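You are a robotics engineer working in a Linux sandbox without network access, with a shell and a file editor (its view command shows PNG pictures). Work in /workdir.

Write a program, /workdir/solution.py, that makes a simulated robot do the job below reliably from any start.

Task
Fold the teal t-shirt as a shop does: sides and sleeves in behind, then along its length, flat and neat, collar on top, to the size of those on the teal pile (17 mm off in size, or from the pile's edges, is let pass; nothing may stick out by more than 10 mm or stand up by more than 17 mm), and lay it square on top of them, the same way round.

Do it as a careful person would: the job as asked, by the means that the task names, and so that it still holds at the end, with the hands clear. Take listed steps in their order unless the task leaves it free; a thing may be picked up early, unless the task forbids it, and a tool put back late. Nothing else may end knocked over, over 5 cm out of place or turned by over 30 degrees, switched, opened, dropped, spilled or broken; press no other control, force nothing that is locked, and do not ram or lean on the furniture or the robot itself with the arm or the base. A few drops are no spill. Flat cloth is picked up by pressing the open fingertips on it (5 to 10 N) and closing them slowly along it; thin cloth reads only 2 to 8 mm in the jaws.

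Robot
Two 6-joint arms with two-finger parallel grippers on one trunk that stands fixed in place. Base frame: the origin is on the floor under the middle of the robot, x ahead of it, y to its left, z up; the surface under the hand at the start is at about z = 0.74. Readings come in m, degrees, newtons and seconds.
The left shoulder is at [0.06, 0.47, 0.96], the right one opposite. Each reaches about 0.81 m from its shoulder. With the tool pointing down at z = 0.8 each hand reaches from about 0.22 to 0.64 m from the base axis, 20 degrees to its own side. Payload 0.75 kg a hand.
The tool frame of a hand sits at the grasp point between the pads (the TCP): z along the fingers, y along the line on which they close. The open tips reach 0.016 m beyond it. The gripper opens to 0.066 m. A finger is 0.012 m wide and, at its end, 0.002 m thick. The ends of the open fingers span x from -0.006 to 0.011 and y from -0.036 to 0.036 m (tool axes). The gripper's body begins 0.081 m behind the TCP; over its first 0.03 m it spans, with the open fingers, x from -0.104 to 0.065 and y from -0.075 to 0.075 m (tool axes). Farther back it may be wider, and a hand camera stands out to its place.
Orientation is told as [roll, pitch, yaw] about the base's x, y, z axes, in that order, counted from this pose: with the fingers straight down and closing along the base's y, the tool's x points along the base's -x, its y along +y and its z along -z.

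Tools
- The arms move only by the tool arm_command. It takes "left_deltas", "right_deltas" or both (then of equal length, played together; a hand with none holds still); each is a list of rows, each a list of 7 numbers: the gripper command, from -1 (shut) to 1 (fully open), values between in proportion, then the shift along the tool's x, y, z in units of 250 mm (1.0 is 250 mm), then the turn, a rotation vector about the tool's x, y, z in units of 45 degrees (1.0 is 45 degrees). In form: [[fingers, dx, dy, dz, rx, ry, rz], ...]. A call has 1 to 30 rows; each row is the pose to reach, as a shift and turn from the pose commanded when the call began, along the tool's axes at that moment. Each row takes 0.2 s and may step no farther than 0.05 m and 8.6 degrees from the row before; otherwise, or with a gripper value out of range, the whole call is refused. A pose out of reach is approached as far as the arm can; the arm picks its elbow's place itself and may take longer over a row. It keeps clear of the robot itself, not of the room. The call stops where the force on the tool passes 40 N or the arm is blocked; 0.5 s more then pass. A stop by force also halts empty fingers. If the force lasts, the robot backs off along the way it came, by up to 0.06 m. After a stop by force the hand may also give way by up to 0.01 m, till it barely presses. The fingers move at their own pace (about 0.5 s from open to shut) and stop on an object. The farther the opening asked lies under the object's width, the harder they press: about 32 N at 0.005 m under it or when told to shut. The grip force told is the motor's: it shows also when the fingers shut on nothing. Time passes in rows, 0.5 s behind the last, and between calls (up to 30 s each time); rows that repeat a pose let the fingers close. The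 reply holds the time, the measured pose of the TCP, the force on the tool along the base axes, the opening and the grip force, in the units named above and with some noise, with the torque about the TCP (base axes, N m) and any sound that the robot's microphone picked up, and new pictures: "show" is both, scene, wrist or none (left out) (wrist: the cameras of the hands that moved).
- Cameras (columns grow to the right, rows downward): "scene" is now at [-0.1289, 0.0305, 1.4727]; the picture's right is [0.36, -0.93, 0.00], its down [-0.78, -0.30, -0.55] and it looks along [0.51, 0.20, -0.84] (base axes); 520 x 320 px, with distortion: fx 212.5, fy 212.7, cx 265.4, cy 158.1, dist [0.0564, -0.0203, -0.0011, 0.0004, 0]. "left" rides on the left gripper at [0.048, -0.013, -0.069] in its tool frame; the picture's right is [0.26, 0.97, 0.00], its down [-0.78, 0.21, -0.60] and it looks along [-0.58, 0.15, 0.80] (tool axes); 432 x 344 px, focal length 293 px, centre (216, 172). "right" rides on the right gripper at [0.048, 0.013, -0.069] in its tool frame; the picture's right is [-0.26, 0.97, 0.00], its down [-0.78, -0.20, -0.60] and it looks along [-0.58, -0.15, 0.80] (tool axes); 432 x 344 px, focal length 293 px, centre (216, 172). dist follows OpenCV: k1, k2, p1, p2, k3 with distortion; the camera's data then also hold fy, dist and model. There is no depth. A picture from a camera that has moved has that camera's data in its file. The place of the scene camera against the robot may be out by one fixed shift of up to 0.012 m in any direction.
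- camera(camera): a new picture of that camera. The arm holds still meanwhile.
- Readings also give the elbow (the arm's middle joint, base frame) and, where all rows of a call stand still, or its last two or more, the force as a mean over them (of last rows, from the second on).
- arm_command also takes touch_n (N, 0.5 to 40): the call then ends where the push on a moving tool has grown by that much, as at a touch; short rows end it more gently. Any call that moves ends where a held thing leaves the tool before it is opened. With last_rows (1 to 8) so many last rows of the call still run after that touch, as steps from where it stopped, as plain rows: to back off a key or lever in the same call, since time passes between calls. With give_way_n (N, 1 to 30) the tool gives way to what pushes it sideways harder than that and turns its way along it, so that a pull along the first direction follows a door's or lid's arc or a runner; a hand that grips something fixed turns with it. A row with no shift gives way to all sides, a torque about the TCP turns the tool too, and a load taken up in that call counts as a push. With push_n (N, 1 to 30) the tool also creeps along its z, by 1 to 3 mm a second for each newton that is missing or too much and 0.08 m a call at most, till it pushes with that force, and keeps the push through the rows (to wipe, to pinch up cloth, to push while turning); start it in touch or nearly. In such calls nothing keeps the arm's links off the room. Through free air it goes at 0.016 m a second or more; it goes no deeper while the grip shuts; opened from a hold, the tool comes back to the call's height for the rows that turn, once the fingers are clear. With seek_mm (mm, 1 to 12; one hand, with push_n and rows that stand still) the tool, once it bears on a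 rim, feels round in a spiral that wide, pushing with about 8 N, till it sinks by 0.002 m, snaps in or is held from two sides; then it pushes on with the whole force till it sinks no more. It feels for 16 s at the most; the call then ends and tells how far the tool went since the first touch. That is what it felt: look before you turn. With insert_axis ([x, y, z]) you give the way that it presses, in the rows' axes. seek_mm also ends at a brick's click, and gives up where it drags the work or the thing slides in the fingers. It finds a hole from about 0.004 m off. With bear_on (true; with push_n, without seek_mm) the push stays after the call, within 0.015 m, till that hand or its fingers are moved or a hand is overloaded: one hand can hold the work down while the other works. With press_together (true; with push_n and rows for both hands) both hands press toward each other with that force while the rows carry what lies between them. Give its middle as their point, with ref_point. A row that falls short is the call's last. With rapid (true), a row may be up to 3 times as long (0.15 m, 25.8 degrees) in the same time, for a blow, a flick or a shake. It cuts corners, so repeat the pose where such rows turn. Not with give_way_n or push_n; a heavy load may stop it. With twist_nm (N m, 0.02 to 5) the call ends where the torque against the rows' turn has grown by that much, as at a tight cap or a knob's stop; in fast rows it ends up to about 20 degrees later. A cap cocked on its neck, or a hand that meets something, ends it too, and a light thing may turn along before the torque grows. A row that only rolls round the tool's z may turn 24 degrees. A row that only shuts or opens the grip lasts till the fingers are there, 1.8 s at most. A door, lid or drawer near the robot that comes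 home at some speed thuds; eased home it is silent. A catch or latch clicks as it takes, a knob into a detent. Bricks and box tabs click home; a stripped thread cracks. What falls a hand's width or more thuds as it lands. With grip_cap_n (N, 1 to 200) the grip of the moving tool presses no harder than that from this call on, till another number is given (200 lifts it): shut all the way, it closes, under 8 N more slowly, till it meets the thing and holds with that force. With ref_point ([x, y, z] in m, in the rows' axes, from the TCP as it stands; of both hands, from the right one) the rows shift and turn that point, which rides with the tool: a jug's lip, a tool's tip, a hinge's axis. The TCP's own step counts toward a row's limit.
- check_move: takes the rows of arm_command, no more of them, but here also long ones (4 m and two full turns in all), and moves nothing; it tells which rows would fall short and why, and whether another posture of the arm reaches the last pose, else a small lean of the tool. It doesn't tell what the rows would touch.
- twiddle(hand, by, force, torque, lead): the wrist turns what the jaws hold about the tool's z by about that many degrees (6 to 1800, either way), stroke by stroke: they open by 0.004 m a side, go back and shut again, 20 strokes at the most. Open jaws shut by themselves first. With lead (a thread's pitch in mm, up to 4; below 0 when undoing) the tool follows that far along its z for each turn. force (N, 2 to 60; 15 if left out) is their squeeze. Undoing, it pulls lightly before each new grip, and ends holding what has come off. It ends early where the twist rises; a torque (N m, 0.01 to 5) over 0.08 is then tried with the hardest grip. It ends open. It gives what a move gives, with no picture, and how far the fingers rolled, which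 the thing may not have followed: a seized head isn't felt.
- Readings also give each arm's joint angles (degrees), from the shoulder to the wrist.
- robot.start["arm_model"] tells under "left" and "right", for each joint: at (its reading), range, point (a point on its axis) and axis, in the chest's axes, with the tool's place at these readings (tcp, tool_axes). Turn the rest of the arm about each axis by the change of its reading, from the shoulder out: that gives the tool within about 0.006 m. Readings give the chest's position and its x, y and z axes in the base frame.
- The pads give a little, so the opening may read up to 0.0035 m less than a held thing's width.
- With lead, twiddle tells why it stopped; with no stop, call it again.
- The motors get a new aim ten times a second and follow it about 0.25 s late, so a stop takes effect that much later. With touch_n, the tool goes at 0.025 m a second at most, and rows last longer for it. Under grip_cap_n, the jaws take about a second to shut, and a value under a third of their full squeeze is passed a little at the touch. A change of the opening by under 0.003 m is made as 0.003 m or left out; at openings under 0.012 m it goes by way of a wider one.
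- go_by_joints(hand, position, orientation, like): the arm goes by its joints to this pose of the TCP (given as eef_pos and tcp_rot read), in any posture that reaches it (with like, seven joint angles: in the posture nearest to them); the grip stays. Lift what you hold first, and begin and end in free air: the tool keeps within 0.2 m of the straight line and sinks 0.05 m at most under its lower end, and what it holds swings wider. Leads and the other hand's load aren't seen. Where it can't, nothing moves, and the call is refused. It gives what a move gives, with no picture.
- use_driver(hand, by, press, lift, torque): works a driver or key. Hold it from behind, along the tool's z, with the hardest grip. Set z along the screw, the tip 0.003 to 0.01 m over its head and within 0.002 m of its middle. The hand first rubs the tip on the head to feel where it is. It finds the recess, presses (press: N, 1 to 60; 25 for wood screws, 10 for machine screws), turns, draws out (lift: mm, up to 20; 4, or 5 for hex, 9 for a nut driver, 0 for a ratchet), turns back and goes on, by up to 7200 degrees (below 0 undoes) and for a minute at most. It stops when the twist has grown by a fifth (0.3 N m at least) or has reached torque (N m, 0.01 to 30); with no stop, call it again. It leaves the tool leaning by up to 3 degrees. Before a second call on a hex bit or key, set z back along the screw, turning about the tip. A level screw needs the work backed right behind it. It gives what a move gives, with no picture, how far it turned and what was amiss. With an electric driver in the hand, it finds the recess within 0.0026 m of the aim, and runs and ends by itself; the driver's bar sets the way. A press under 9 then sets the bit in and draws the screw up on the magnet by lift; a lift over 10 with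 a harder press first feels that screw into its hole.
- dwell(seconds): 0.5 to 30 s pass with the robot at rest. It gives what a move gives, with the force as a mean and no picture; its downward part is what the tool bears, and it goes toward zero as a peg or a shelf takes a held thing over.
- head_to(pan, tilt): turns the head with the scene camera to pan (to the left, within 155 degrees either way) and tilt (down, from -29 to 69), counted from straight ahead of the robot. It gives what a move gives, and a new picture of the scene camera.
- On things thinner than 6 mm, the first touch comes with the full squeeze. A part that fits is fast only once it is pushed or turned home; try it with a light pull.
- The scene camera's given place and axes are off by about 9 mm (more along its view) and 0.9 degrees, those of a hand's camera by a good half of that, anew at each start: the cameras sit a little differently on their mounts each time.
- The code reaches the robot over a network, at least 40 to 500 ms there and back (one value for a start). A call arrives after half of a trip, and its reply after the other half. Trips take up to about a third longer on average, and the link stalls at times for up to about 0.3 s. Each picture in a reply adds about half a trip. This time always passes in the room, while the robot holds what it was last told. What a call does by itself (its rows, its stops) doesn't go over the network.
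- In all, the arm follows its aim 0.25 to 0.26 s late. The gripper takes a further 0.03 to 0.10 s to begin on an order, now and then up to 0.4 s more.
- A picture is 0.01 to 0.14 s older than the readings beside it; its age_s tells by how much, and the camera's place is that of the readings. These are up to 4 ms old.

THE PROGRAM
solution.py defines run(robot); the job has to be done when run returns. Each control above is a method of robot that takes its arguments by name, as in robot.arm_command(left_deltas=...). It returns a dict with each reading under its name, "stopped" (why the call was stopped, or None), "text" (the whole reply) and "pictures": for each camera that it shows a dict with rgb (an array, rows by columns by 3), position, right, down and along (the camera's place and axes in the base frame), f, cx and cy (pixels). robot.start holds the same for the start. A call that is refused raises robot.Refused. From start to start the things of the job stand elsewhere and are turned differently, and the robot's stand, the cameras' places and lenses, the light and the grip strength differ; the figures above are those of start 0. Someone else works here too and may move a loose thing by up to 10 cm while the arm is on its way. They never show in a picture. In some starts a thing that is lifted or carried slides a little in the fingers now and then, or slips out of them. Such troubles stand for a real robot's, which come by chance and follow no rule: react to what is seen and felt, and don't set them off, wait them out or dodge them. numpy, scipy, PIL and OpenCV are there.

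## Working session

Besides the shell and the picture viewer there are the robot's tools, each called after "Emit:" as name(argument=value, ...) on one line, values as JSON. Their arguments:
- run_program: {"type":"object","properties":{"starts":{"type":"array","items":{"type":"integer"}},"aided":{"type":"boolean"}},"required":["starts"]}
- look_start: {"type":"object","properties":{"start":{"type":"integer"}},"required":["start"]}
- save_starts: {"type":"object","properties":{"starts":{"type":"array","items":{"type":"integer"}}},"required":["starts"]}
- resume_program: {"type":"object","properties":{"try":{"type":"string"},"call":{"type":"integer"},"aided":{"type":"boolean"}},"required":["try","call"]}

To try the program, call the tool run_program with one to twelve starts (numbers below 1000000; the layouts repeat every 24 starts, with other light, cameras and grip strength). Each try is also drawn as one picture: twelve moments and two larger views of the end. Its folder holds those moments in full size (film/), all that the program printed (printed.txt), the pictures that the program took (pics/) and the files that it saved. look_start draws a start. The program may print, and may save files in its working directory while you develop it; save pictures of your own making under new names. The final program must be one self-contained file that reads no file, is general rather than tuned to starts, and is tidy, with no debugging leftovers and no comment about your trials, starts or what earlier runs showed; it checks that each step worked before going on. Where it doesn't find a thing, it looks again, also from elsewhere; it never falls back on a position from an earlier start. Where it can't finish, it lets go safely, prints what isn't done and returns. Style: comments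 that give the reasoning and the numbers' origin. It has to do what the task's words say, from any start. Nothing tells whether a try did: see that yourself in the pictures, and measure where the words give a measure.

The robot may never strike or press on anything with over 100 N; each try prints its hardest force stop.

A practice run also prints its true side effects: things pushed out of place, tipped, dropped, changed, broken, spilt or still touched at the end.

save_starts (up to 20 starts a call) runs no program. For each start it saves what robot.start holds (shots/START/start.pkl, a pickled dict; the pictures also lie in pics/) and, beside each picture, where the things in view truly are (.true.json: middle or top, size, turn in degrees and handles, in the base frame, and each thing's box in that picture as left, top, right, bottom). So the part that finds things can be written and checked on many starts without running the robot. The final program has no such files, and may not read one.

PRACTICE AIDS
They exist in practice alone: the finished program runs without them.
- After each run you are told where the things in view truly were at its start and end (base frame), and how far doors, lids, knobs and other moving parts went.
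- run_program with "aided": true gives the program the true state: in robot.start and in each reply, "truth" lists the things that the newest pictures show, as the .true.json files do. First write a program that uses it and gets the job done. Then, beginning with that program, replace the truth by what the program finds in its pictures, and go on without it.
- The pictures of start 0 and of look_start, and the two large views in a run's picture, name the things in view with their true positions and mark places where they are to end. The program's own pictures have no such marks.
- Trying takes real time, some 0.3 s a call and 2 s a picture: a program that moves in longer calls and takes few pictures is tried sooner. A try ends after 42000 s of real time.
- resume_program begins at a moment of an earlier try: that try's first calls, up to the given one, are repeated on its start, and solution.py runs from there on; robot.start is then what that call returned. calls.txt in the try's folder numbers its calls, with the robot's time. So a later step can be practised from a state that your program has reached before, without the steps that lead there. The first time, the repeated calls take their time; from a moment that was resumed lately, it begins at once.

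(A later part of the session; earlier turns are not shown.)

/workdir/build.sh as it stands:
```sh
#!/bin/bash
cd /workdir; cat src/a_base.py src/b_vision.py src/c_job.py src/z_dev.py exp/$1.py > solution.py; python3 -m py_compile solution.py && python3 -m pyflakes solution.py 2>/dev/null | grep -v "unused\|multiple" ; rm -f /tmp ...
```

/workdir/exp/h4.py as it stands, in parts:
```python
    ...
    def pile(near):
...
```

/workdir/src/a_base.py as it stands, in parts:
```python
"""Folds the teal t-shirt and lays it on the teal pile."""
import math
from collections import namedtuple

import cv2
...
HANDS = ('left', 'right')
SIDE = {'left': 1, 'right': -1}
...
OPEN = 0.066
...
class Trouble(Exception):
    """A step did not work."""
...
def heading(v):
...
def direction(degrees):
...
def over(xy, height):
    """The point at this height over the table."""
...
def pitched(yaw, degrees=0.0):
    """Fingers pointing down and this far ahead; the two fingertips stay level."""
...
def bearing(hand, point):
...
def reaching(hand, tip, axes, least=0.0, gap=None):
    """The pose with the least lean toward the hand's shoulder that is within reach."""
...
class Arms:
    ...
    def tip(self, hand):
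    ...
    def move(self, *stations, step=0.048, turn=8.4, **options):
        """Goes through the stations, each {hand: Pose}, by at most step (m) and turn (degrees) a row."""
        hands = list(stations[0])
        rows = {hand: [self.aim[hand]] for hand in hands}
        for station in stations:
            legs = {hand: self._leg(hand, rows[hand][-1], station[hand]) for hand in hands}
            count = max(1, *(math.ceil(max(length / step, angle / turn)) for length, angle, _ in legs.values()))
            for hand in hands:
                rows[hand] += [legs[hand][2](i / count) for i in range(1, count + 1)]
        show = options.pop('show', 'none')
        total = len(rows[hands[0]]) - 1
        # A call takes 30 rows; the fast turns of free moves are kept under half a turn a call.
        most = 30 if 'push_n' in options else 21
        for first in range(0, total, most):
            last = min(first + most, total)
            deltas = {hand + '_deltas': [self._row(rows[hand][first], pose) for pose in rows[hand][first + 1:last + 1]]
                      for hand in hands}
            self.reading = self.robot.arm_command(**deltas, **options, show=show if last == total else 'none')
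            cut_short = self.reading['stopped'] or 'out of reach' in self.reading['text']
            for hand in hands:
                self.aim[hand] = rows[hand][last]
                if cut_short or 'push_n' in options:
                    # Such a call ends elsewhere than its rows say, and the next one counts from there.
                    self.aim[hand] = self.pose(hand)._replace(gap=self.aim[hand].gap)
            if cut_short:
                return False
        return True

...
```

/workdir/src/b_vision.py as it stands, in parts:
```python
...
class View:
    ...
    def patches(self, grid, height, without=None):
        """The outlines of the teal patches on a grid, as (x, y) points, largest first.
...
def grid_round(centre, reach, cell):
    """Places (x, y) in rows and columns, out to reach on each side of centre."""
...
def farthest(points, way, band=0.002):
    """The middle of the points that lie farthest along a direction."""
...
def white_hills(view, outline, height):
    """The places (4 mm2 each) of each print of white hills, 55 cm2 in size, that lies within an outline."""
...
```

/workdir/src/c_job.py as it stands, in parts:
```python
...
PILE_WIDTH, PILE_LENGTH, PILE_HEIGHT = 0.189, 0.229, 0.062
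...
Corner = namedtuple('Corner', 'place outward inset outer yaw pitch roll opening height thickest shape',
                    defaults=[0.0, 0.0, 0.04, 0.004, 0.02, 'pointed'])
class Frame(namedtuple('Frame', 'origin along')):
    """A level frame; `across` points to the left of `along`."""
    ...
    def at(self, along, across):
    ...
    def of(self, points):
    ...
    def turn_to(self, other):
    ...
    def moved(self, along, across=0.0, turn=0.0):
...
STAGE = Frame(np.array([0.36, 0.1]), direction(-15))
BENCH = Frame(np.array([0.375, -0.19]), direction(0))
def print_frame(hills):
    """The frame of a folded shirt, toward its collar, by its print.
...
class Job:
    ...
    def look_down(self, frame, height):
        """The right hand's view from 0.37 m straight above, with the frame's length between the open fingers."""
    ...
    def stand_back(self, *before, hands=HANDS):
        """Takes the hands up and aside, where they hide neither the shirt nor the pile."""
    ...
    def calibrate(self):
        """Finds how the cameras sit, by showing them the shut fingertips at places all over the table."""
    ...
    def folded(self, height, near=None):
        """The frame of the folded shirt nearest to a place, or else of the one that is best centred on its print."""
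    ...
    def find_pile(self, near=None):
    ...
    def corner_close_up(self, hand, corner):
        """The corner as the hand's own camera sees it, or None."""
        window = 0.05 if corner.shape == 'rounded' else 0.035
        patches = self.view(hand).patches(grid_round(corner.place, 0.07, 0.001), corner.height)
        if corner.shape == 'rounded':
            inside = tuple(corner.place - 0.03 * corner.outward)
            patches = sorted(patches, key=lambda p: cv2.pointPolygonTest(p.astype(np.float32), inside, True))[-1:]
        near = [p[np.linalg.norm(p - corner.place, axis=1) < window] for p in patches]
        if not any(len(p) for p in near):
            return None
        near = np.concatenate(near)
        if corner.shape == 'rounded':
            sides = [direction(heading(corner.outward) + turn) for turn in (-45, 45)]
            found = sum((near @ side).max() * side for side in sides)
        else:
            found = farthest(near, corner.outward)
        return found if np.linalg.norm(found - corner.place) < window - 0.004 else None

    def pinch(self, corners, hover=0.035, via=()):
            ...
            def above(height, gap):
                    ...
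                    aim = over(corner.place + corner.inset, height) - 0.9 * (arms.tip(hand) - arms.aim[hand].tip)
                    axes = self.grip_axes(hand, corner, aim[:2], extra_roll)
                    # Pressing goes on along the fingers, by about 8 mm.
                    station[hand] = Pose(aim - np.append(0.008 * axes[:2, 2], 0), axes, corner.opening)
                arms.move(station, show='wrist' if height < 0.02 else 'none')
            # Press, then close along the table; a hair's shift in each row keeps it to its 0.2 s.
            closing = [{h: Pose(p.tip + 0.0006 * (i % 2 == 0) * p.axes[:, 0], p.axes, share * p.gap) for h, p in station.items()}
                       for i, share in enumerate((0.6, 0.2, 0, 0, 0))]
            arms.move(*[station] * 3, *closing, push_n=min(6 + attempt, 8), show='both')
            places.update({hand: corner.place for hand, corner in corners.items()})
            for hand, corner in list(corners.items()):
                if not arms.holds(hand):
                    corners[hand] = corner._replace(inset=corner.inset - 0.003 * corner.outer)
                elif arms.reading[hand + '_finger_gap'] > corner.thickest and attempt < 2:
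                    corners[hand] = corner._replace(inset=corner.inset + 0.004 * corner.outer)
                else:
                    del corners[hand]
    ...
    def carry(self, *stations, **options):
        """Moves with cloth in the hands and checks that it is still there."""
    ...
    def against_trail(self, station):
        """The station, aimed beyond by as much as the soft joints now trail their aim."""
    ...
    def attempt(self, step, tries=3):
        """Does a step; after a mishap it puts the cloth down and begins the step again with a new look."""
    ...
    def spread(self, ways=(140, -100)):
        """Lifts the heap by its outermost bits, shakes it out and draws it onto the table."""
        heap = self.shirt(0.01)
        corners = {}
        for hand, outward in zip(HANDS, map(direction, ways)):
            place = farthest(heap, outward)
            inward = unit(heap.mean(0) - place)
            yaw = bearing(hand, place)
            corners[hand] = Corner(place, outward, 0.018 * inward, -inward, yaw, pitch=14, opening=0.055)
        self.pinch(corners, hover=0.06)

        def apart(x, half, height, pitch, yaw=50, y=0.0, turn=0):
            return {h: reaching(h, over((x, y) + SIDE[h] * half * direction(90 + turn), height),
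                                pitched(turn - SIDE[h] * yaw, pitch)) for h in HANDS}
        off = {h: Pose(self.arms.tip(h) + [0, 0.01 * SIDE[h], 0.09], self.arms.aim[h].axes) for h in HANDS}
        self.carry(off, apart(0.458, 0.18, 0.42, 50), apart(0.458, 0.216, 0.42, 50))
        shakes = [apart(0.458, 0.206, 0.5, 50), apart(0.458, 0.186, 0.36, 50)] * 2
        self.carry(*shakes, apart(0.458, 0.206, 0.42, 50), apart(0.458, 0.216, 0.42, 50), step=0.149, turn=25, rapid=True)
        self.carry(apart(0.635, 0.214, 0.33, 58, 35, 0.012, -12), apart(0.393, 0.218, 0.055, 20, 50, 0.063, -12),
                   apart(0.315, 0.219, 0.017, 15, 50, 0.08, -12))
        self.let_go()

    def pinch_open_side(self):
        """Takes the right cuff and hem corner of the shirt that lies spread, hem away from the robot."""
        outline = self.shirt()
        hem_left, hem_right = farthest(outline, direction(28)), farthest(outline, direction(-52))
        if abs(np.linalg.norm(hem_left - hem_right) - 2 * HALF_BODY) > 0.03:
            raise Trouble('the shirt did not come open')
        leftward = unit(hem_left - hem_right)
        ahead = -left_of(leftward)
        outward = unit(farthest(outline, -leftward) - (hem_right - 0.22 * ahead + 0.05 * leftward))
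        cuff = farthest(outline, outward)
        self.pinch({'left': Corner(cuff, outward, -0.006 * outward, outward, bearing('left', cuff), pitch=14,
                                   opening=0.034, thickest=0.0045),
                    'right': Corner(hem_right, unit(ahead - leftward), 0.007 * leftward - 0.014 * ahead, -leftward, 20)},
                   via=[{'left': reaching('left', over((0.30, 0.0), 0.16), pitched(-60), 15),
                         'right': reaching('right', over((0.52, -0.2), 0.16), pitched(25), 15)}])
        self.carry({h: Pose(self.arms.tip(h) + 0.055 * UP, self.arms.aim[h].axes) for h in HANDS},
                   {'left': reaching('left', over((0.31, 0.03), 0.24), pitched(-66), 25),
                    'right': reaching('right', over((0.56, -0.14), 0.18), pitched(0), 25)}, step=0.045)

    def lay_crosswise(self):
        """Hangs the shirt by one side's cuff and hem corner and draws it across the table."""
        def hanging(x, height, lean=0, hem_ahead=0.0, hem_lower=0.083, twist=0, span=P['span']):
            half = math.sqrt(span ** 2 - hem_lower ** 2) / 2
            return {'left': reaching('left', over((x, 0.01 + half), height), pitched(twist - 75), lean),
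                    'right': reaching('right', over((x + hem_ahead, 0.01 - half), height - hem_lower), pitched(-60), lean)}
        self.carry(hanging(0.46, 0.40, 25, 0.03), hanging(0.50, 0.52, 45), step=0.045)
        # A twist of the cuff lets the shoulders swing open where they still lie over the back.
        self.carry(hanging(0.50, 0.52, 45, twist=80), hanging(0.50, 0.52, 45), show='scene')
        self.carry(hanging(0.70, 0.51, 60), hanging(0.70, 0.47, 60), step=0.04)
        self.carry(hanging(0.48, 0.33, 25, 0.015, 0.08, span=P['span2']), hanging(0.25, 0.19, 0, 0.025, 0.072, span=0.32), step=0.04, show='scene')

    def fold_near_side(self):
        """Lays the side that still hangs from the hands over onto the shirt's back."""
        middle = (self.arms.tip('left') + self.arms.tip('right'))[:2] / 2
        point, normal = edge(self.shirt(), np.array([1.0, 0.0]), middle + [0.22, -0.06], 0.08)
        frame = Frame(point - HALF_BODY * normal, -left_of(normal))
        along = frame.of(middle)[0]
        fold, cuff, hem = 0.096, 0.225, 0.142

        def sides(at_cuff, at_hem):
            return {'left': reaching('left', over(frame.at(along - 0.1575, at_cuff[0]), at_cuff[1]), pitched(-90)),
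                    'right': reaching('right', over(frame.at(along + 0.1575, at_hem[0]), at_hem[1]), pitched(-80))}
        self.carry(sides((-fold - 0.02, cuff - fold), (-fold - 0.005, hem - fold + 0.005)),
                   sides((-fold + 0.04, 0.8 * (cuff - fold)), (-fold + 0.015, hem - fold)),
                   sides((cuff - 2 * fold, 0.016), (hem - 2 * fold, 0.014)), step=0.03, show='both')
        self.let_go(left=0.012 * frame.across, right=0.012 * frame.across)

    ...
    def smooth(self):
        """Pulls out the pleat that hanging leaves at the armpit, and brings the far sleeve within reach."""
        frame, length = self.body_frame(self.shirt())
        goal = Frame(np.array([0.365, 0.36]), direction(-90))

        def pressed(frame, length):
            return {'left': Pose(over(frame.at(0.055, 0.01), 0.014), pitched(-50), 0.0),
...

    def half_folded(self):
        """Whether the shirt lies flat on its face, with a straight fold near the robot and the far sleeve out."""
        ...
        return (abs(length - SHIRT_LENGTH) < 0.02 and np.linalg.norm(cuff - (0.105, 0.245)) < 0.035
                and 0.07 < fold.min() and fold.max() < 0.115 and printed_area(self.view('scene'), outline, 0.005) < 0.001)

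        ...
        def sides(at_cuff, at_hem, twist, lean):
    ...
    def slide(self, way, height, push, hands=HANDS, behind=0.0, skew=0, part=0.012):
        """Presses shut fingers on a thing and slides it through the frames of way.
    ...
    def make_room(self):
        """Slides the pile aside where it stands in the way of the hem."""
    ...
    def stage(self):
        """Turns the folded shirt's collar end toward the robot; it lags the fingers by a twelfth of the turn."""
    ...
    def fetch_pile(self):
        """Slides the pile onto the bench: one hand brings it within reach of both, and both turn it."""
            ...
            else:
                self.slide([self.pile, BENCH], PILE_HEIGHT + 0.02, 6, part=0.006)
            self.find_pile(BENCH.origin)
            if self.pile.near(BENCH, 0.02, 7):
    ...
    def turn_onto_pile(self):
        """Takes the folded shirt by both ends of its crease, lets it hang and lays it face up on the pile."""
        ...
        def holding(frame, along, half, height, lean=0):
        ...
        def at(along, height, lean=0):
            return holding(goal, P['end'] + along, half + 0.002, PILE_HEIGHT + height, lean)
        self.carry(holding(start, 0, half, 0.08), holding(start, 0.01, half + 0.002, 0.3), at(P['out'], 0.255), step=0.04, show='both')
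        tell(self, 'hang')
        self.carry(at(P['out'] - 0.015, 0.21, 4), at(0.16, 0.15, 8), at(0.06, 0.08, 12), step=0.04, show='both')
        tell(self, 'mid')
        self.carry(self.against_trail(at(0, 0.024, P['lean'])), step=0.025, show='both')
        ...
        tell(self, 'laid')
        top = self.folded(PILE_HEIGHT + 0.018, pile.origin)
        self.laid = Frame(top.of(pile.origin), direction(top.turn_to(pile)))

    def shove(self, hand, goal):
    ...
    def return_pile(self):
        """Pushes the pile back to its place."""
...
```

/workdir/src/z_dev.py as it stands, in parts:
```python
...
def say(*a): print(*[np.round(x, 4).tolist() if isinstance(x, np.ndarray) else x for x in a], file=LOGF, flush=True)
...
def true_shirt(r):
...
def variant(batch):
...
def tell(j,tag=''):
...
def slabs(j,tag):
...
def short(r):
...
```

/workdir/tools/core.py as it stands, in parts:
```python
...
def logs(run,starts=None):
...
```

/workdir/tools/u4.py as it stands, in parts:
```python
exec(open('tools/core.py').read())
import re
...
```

View /tmp/a.png

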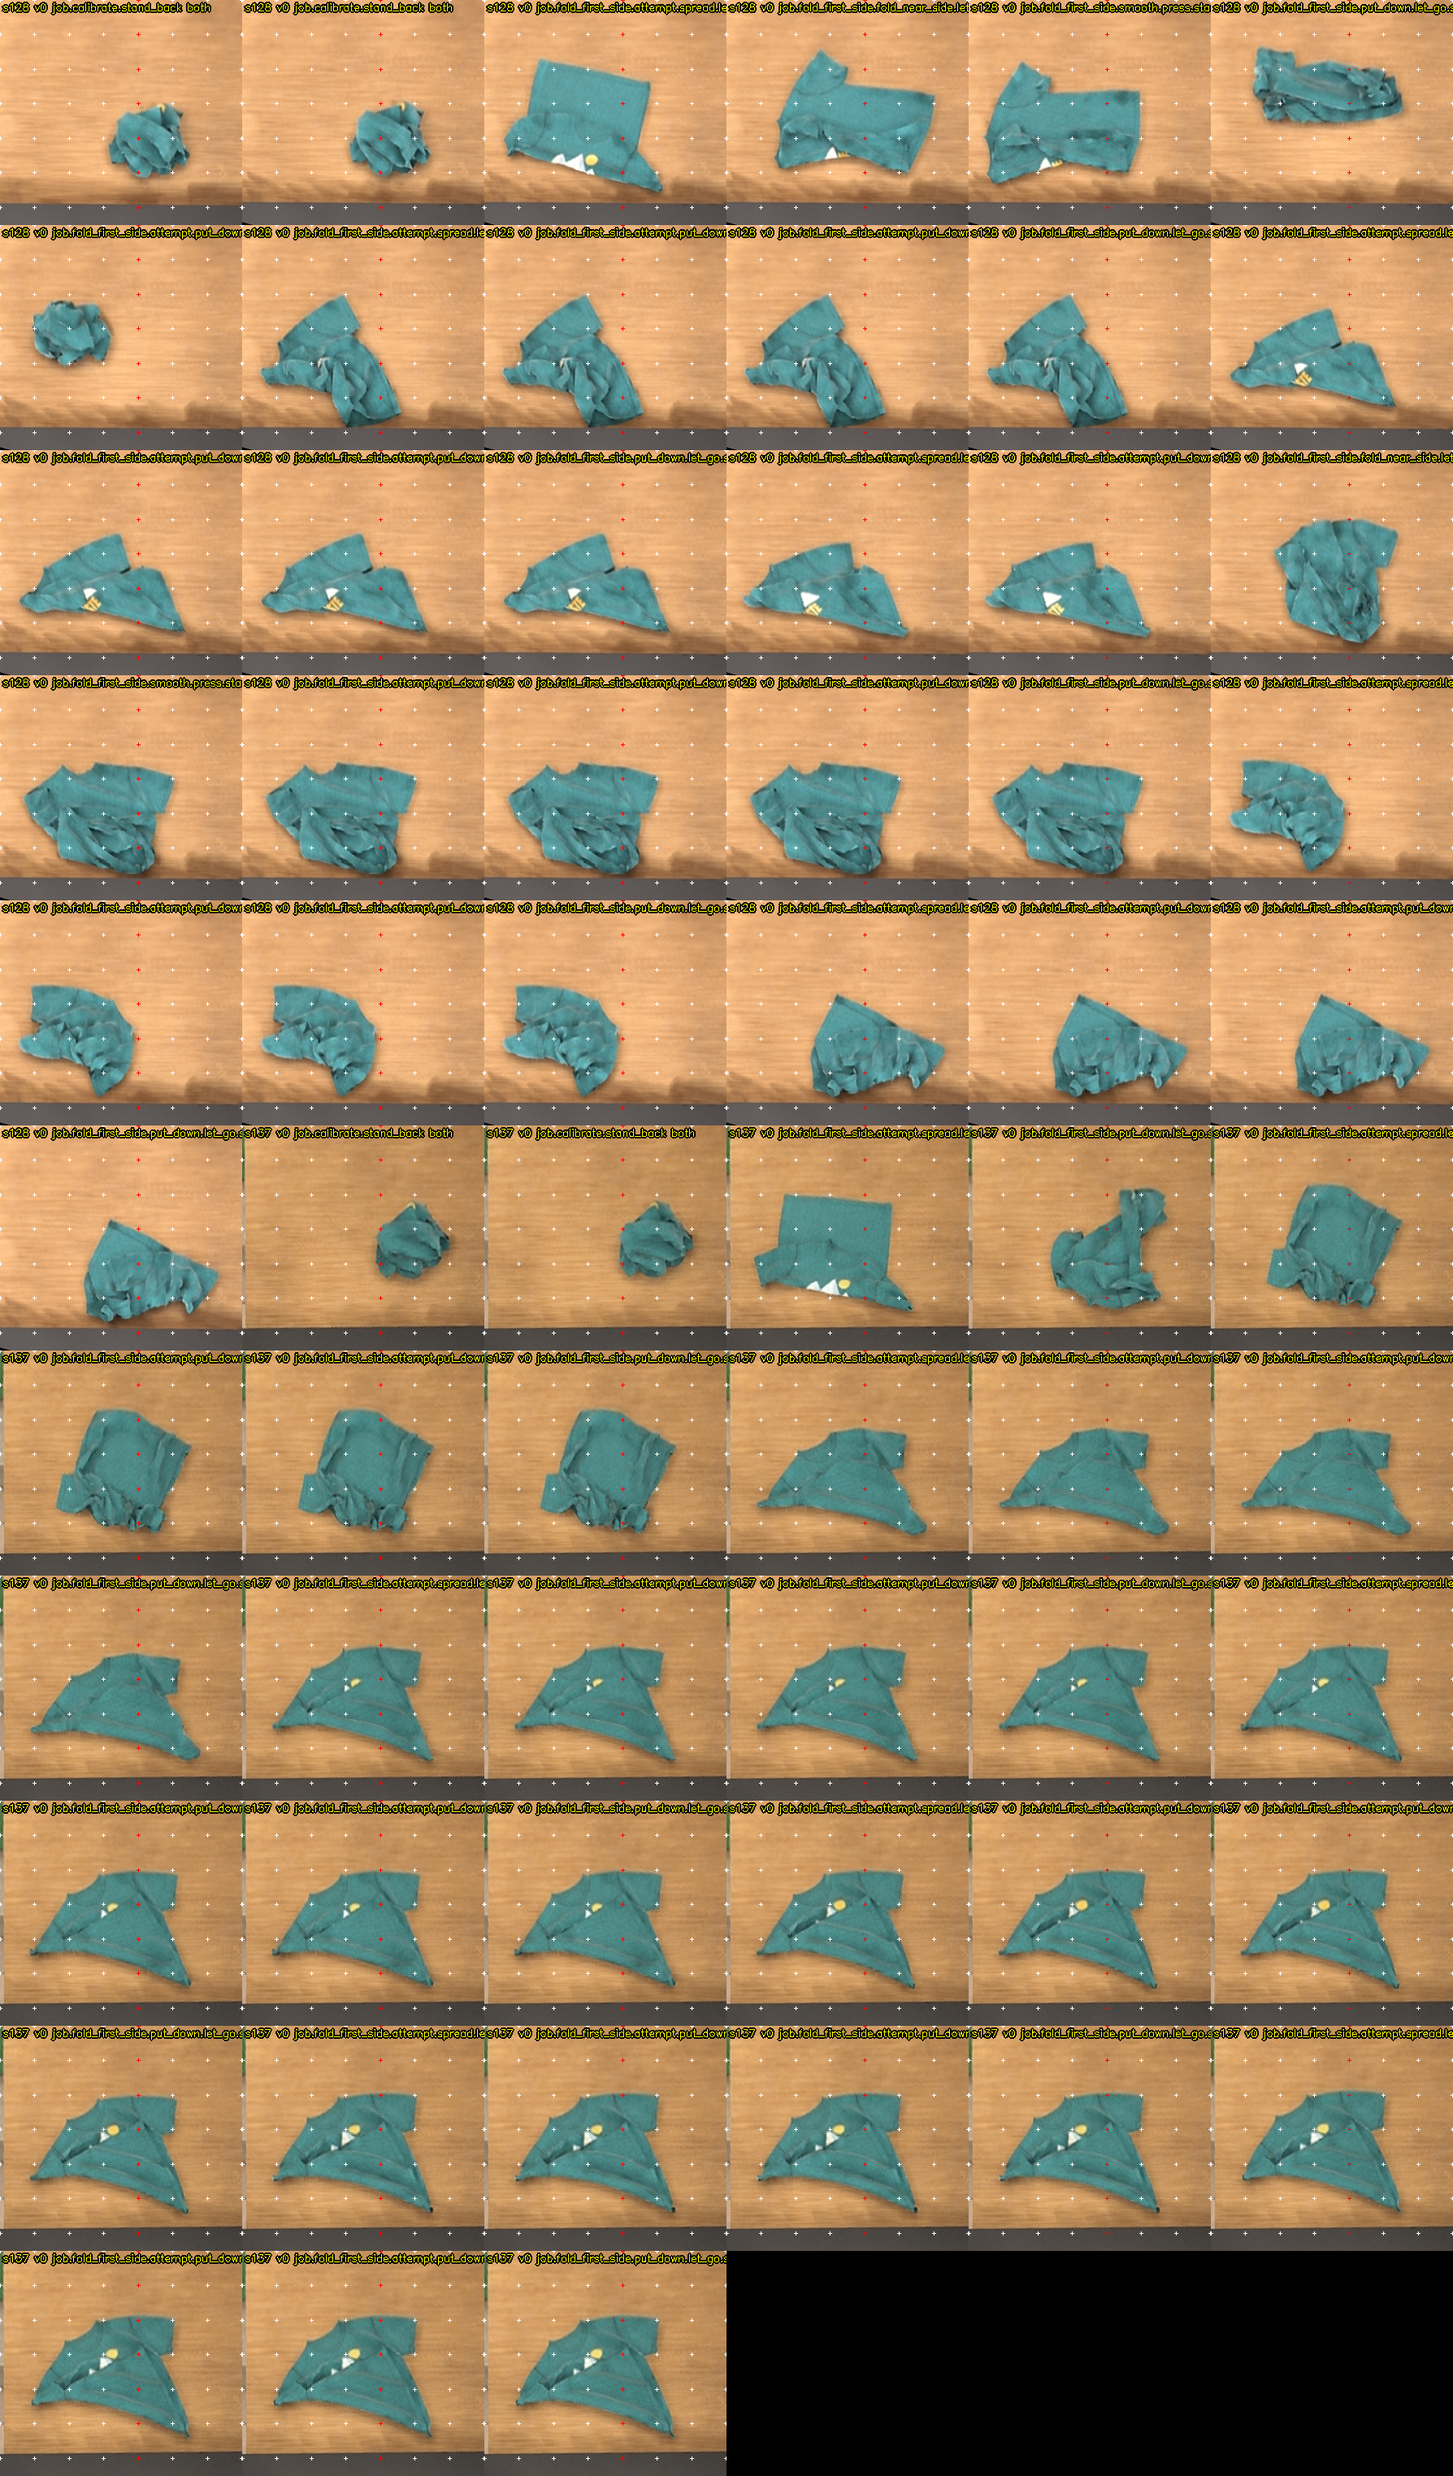

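```bash
cd /workdir && python3 - <<'E'
exec(open('tools/core.py').read())
import re,collections
c=collections.Counter()
for s,L in logs('064'):
    for t,r,_ in L:
        for l in r['text'].split('\n'):
            if 'reach' in l: c[(t.replace('job.',''),re.sub(r'^(\w+) hand out of reach, approached as far as the arm can',r'\1',l)[:210])]+=1
for k,v in sorted(c.items()): print(v,*k)
E
cat tools/dry5.py
```

```text
1 attempt.fold_far_side.let_go.stand_back both left: row 2 (row 2: the arm would meet the robot's body; short by 0.006 m and 0.0 degrees)
1 attempt.fold_far_side.let_go.stand_back both left: row 2 (row 2: the arm would meet the robot's body; short by 0.01 m and 0.0 degrees)
1 attempt.fold_far_side.let_go.stand_back both left: row 3 (row 3: the arm would meet the robot's body; short by 0.014 m and 0.0 degrees)
1 attempt.fold_far_side.let_go.stand_back both left: row 3 (row 3: the arm would meet the robot's body; short by 0.017 m and 0.0 degrees)
1 fold_first_side.attempt.pinch_open_side.pinch both left: row 1 (row 1: the arm would meet the robot's body; short by 0.004 m and 0.0 degrees)
2 fold_first_side.attempt.pinch_open_side.pinch both left: row 16 (row 16: the arm would meet the other arm; short by 0.024 m and 4.0 degrees)
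1 fold_first_side.attempt.pinch_open_side.pinch both right: row 16 (row 16: the arm would meet the other arm; short by 0.024 m and 2.0 degrees)
1 fold_first_side.attempt.pinch_open_side.pinch both right: row 16 (row 16: the arm would meet the other arm; short by 0.025 m and 2.0 degrees)
1 fold_first_side.attempt.pinch_open_side.pinch left left: row 1 (row 1: the arm would meet the robot's body; short by 0.012 m and 0.0 degrees)
1 fold_first_side.attempt.pinch_open_side.pinch! left left: row 2 (row 2: the arm would meet the robot's body; short by 0.0 m and 0.0 degrees)
1 fold_first_side.attempt.pinch_open_side.pinch! left left: row 3 (row 3: the arm would meet the robot's body; short by 0.0 m and 0.0 degrees)
1 fold_first_side.lay_crosswise.carry both left: row 5 (row 5: the arm is stretched; short by 0.004 m and 1.0 degrees)
1 fold_first_side.lay_crosswise.carry both left: row 5 (row 5: the arm is stretched; short by 0.008 m and 1.0 degrees)
1 return_pile.shove right right: row 1 (row 1: the arm would meet the robot's body; short by 0.01 m and 0.0 degrees)
1 return_pile.shove right right: row 13 (row 13: the arm would meet the robot's body; short by 0.006 m and 0.0 degrees)
1 return_pile.shove.stand_back right right: row 1 (row 1: the arm would meet the robot's body; short by 0.03 m and 0.0 degrees)
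1 return_pile.shove.stand_back right right: row 1 (row 1: the arm would meet the robot's body; short by 0.031 m and 0.0 degrees)
import sys; sys.path.insert(0,'tools')
src=open('tools/dry.py').read()
exec(src[:src.index('def go(')].replace("len(sys.argv)>2","False"))
HALF=[(0,0.05),(0.03,0.16),(0.095,0.245),(0.17,0.2),(0.15,0.1625),(0.44,0.1625),(0.44,-0.095),(0.02,-0.095),(0,-0.05)]
STRIP=[(0,0.05),(0.02,0.09),(0.44,0.075),(0.44,-0.095),(0.02,-0.095),(0,-0.05)]
PKG=[(0,0.05),(0.02,0.09),(0.225,0.09),(0.225,-0.095),(0.02,-0.095),(0,-0.05)]
M=Mock(); M.v=True
for home in (Frame(np.array([0.35,-0.5]),direction(33)),Frame(np.array([0.58,-0.6]),direction(-33))):
    j=Job(M); j.pile=j.home=home; j.stand_back(); j.corner_close_up=lambda h,c:c.place
    out=[None]; pile=[home]; j.shirt=lambda *a:out[0]; j.folded=lambda *a:pile[0]
    out[0]=poly(Frame(np.array([0.4,0.17]),direction(-88)),HALF); j.smooth()
    out[0]=poly(Frame(np.array([0.365,0.35]),direction(-90)),HALF); j.fold_far_side()
    out[0]=poly(Frame(np.array([0.365,0.345]),direction(-90)),STRIP)
    carry=j.carry
    def c2(*a,**k): carry(*a,**k); out[0]=poly(Frame(np.array([0.365,0.1]),direction(-90)),PKG)
    j.carry=c2; j.fold_length(); j.carry=carry
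    def slide(way,h,*a,**k):
        if h<0.05: out[0]=poly(Frame(STAGE.at(-0.112,0),STAGE.along),PKG)
        else: pile[0]=way[-1]
        return Job.slide(j,way,h,*a,**k)
    j.slide=slide; j.look_down(Frame(np.array([0.365,0.12]),direction(0)),0); j.stand_back(); j.stage(); j.look_down(STAGE,0.02); j.stand_back(); j.fetch_pile(); j.look_down(BENCH,0.06); j.stand_back(); j.turn_onto_pile()
    def fp(near):
        fr=inspect.currentframe().f_back; j.pile=fr.f_locals["end"]
    j.find_pile=fp; say=print; j.return_pile(); say=lambda *a:None
    M.v=False
for t,w in M.worst.items(): print(f'{t:50s}',{k:round(float(v),3) for k,v in w.items()})
```

```bash
cd /workdir && python3 - <<'E'
def sub(p,a,b,n=1):
    s=open(p).read(); assert s.count(a)>=1,(p,a); assert n==0 or s.count(a)==n,(a,s.count(a)); open(p,'w').write(s.replace(a,b))
A,C='src/a_base.py','src/c_job.py'
sub(A,"import math\n","import math\nimport re\n")
sub(A,"""            cut_short = self.reading['stopped'] or 'out of reach' in self.reading['text']
""","""            # Falling short by no more than the arms sag anyway does no harm.
            cut_short = self.reading['stopped'] or any(float(m) > 0.02 for m in re.findall(r'short by ([\\d.]+) m', self.reading['text']))
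""")
sub(C,"""        else:
            found = farthest(near, corner.outward)
""","""        else:
            # A rolled-up cuff ends bluntly: take the middle of that end.
            found = farthest(near, corner.outward, 0.008 if corner.shape == 'rolled' else 0.002)
""")
sub(C,"arms.move(*[station] * 3, *closing,","arms.move(*[station] * 5, *closing,")
sub(C,"""        self.carry(apart(0.635, 0.214, 0.33, 58, 35, 0.012, -12), apart(0.393, 0.218, 0.055, 20, 50, 0.063, -12),
                   apart(0.315, 0.219, 0.017, 15, 50, 0.08, -12))
""","""        self.carry(apart(0.635, 0.214, 0.33, 58, 35, 0.012, -12), apart(0.4, 0.218, 0.055, 20, 50, 0.063, -12),
                   apart(0.325, 0.219, 0.017, 15, 50, 0.08, -12))
""")
sub(C,"""Corner(cuff, outward, -0.006 * outward, outward, bearing('left', cuff), pitch=14,
                                   opening=0.034, thickest=0.0045),""","""Corner(cuff, outward, -0.003 * outward, outward, bearing('left', cuff), pitch=14, roll=7,
                                   opening=0.034, height=0.008, thickest=0.0045, shape='rolled'),""")
sub(C,"hanging(0.70, 0.51, 60), hanging(0.70, 0.47, 60)","hanging(0.69, 0.51, 60), hanging(0.69, 0.47, 60)")
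sub(C,"""        fold, cuff, hem = 0.096, 0.225, 0.142
""","""        fold, hem_fold, cuff, hem = P['nfold'], P['nhem'], 0.225, 0.142
""")
sub(C,"""        self.carry(sides((-fold - 0.02, cuff - fold), (-fold - 0.005, hem - fold + 0.005)),
                   sides((-fold + 0.04, 0.8 * (cuff - fold)), (-fold + 0.015, hem - fold)),
                   sides((cuff - 2 * fold, 0.016), (hem - 2 * fold, 0.014)), step=0.03, show='both')""",
"""        self.carry(sides((-fold - 0.02, cuff - fold), (-hem_fold - 0.005, hem - hem_fold + 0.005)),
                   sides((-fold + 0.04, 0.8 * (cuff - fold)), (-hem_fold + 0.015, hem - hem_fold)),
                   sides((cuff - 2 * fold, 0.016), (hem - 2 * hem_fold, 0.014)), step=0.03, show='both')""")
sub(C,"goal = Frame(np.array([0.365, 0.36]), direction(-90))","goal = Frame(np.array([0.37, 0.36]), direction(-90))")
sub(C,"and 0.07 < fold.min() and fold.max() < 0.115","and 0.055 < fold.min() and fold.max() < 0.11")
sub(C,"""                self.slide([self.pile, BENCH], PILE_HEIGHT + 0.02, 6, part=0.006)
""","""                # The soft arms take up about 7 degrees of a turn.
                self.slide([self.pile, BENCH.moved(0, 0, np.clip(2 * self.pile.turn_to(BENCH), -7, 7))], PILE_HEIGHT + 0.02, 6, part=0.006)
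""")
sub(C,"""        self.carry(holding(start, 0, half, 0.08), holding(start, 0.01, half + 0.002, 0.3), at(P['out'], 0.255), step=0.04, show='both')
        tell(self, 'hang')
        self.carry(at(P['out'] - 0.015, 0.21, 4), at(0.16, 0.15, 8), at(0.06, 0.08, 12), step=0.04, show='both')
""","""        self.carry(holding(start, 0, half, 0.08), holding(start, 0.01, half + 0.002, 0.3), at(P['out'], 0.255),
                   at(P['out'] - 0.015, 0.21, 4), at(0.16, 0.15, 8), at(0.06, 0.08, 12), step=0.045, show='both')
""")
sub(C,"""        top = self.folded(PILE_HEIGHT + 0.018, pile.origin)
        self.laid = Frame(top.of(pile.origin), direction(top.turn_to(pile)))
""","""
    def note_laid(self):
        top = self.folded(PILE_HEIGHT + 0.018, self.pile.origin)
        self.laid = Frame(top.of(self.pile.origin), direction(top.turn_to(self.pile)))

    def from_above(self, height):
        \"\"\"The right hand's view of the pile from straight above, and the teal outline in it.\"\"\"
        view = self.look_down(self.pile.moved(0, 0, 90), PILE_HEIGHT)
        self.stand_back(hands=('right',))
        # The print may cut the outline into pieces.
        pieces = [p for p in view.patches(grid_round(self.pile.origin, 0.18, 0.001), height)
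                  if np.all(np.abs(self.pile.of(p.mean(0))) < (0.14, 0.11))]
        if not pieces:
            raise Trouble('the pile is not where it was seen')
        return view, np.concatenate(pieces)

    def sight_pile(self):
        \"\"\"The frame of the pile's top shirt in the view from above.\"\"\"
        view, outline = self.from_above(PILE_HEIGHT - 0.003)
        prints = white_hills(view, outline, PILE_HEIGHT - 0.003)
        if not prints:
            raise Trouble('the pile is not where it was seen')
        return print_frame(prints[0])

    def overhang(self, sight):
        \"\"\"How far the shirt sticks out beyond the pile, and the shift and turn that would centre it.\"\"\"
        along, across = sight.of(self.from_above(PILE_HEIGHT + 0.018)[1]).T
        front, rear = ((half.min() + half.max()) / 2 for half in (across[along > 0], across[along < -0.05]))
        out = np.array([-along.min(), along.max(), across.max(), -across.min()]) - np.repeat([PILE_LENGTH / 2, PILE_WIDTH / 2], 2)
        say('OVERHANG', np.round(1000 * out), np.round(1000 * np.array([front, rear])))
        return out.max(), (-(along.min() + along.max()) / 2, -(0.6 * front + 0.4 * rear), math.degrees((rear - front) / 0.14))

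    def nudge(self):
        def station(clear, height):
            return {h: reaching(h, over(self.pile.at(0.03, SIDE[h] * (PILE_WIDTH / 2 + clear)), height),
                                pitched(heading(self.pile.along) - 90 * SIDE[h], 21), gap=OPEN) for h in HANDS}
        self.arms.move(station(0.05, 0.17), station(0.05, 0.045), station(0.03, 0.045))
        self.arms.move(self.against_trail(station(0.012, 0.034)), step=0.015)
        self.arms.move(*[self.against_trail(station(-0.006, 0.034))] * 2, step=0.01, show='both')
        self.stand_back(station(0.03, 0.045), station(0.04, 0.17))
""")
E
cat > exp/p3.py <<'E'
P=dict(span=0.285,span2=0.305,pull=0.025,nfold=0.08,nhem=0.088,fold=0.0725,hemfold=0.074,fsweep=0.03,bite=0.010,lat=0.014,lpitch=26,back=0.195,short=0.016,sweep=0.03,hemroll=7,end=0.013,out=0.225,lean=15,shoveh=0.011)
def first_side(j):
    j.attempt(j.spread); j.attempt(j.pinch_open_side,2); j.lay_crosswise(); j.fold_near_side(); j.smooth()
    say('HALFOK',j.half_folded())
def pats(j):
    f=j.pile
    def st(a,c,h): return {'right':reaching('right',over(f.at(a,c),PILE_HEIGHT+h),pitched(heading(f.along)),0,OPEN)}
    j.arms.move(st(0.03,0.04,0.1))
    for a,c in ((0.03,0.04),(0.03,-0.04),(-0.02,0),(-0.095,0.04),(-0.095,-0.04)):
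        j.arms.move(st(a,c,0.06),st(a,c,0.008),st(a,c,0.008),step=0.035); z=j.arms.tip('right')[2]-0.802; F=j.arms.reading['right_contact_force']
        j.arms.move(st(a,c,0.07),st(a,c,0.07),step=0.04)
        say('PAT',a,c,round(1000*z),F,round(1000*(true_shirt(j.arms.reading)['top_z']-0.802)))
def job(robot):
    v=variant('p3'); j=Job(robot); say('variant',v,P)
    j.calibrate(); j.find_pile(); j.home=j.pile
    pickle.dump((j.correction,tuple(j.pile)),open('state.pkl','wb'))
    j.make_room(); first_side(j); j.attempt(j.fold_far_side,2)
    j.look_down(Frame(np.array([0.37,0.12]),direction(0)),0.0); j.stand_back()
    j.attempt(j.fold_length,2); j.stage(); j.look_down(STAGE.moved(0,0,90),0.02); j.stand_back()
    j.find_pile(j.pile.origin); j.fetch_pile(); slabs(j,'fetched'); sight=j.sight_pile(); say('SIGHT',short(sight))
    j.attempt(j.turn_onto_pile,1); slabs(j,'laid'); out,fix=j.overhang(sight)
    if v%2: j.nudge()
    else:
        say('FIX',fix); j.slide([j.pile,j.pile.moved(*fix)],PILE_HEIGHT+0.035,3,part=0.004)
    tell(j,'squared'); slabs(j,'squared'); j.overhang(sight)
    pats(j); j.overhang(sight); tell(j,'patted'); j.note_laid()
    j.return_pile(); slabs(j,'home'); tell(j,'end')
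E
./build.sh p3; python3 - <<'E'
s=open('/workdir/tools/dry5.py').read()
s=s.replace("j.look_down(STAGE,0.02)","j.look_down(STAGE.moved(0,0,90),0.02)").replace("j.look_down(BENCH,0.06); j.stand_back(); j.turn_onto_pile()","j.look_down(BENCH.moved(0,0,90),0.062); j.stand_back(); j.turn_onto_pile(); j.nudge(); Job.slide(j,[BENCH,BENCH.moved(0.01,-0.01,3)],0.097,3)")
open('/workdir/tools/dry5.py','w').write(s)
E
python3 tools/dry5.py p3 2>&1 | tail -50 | cut -c1-190
```

```text
Traceback (most recent call last):
  File "/workdir/tools/dry5.py", line 21, in <module>
    j.slide=slide; j.look_down(Frame(np.array([0.365,0.12]),direction(0)),0); j.stand_back(); j.stage(); j.look_down(STAGE.moved(0,0,90),0.02); j.stand_back(); j.fetch_pile(); j.look_down(BE
                                                                                                                                                                ~~~~~~~~~~~~^^
  File "/workdir/src/c_job.py", line 527, in fetch_pile
    raise Trouble('the pile does not slide')
Trouble: the pile does not slide
```

```bash
cd /workdir && ls && wc -l src/*.py exp/p3.py && cat tools/dry5.py
```

```text
__pycache__
build.sh
exp
log.txt
pics
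runs
shots
solution.py
src
src_old44
src_old62
src_old64
start0
tools
v
  200 src/a_base.py
  163 src/b_vision.py
  658 src/c_job.py
   79 src/z_dev.py
   27 exp/p3.py
 1127 total
import sys; sys.path.insert(0,'tools')
src=open('tools/dry.py').read()
exec(src[:src.index('def go(')].replace("len(sys.argv)>2","False"))
HALF=[(0,0.05),(0.03,0.16),(0.095,0.245),(0.17,0.2),(0.15,0.1625),(0.44,0.1625),(0.44,-0.095),(0.02,-0.095),(0,-0.05)]
STRIP=[(0,0.05),(0.02,0.09),(0.44,0.075),(0.44,-0.095),(0.02,-0.095),(0,-0.05)]
PKG=[(0,0.05),(0.02,0.09),(0.225,0.09),(0.225,-0.095),(0.02,-0.095),(0,-0.05)]
M=Mock(); M.v=True
for home in (Frame(np.array([0.35,-0.5]),direction(33)),Frame(np.array([0.58,-0.6]),direction(-33))):
    j=Job(M); j.pile=j.home=home; j.stand_back(); j.corner_close_up=lambda h,c:c.place
    out=[None]; pile=[home]; j.shirt=lambda *a:out[0]; j.folded=lambda *a:pile[0]
    out[0]=poly(Frame(np.array([0.4,0.17]),direction(-88)),HALF); j.smooth()
    out[0]=poly(Frame(np.array([0.365,0.35]),direction(-90)),HALF); j.fold_far_side()
    out[0]=poly(Frame(np.array([0.365,0.345]),direction(-90)),STRIP)
    carry=j.carry
    def c2(*a,**k): carry(*a,**k); out[0]=poly(Frame(np.array([0.365,0.1]),direction(-90)),PKG)
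    j.carry=c2; j.fold_length(); j.carry=carry
    def slide(way,h,*a,**k):
        if h<0.05: out[0]=poly(Frame(STAGE.at(-0.112,0),STAGE.along),PKG)
        else: pile[0]=way[-1]
        return Job.slide(j,way,h,*a,**k)
    j.slide=slide; j.look_down(Frame(np.array([0.365,0.12]),direction(0)),0); j.stand_back(); j.stage(); j.look_down(STAGE.moved(0,0,90),0.02); j.stand_back(); j.fetch_pile(); j.look_down(BENCH.moved(0,0,90),0.062); j.stand_back(); j.turn_onto_pile(); j.nudge(); Job.slide(j,[BENCH,BENCH.moved(0.01,-0.01,3)],0.097,3)
    def fp(near):
        fr=inspect.currentframe().f_back; j.pile=fr.f_locals["end"]
    j.find_pile=fp; say=print; j.return_pile(); say=lambda *a:None
    M.v=False
for t,w in M.worst.items(): print(f'{t:50s}',{k:round(float(v),3) for k,v in w.items()})
```

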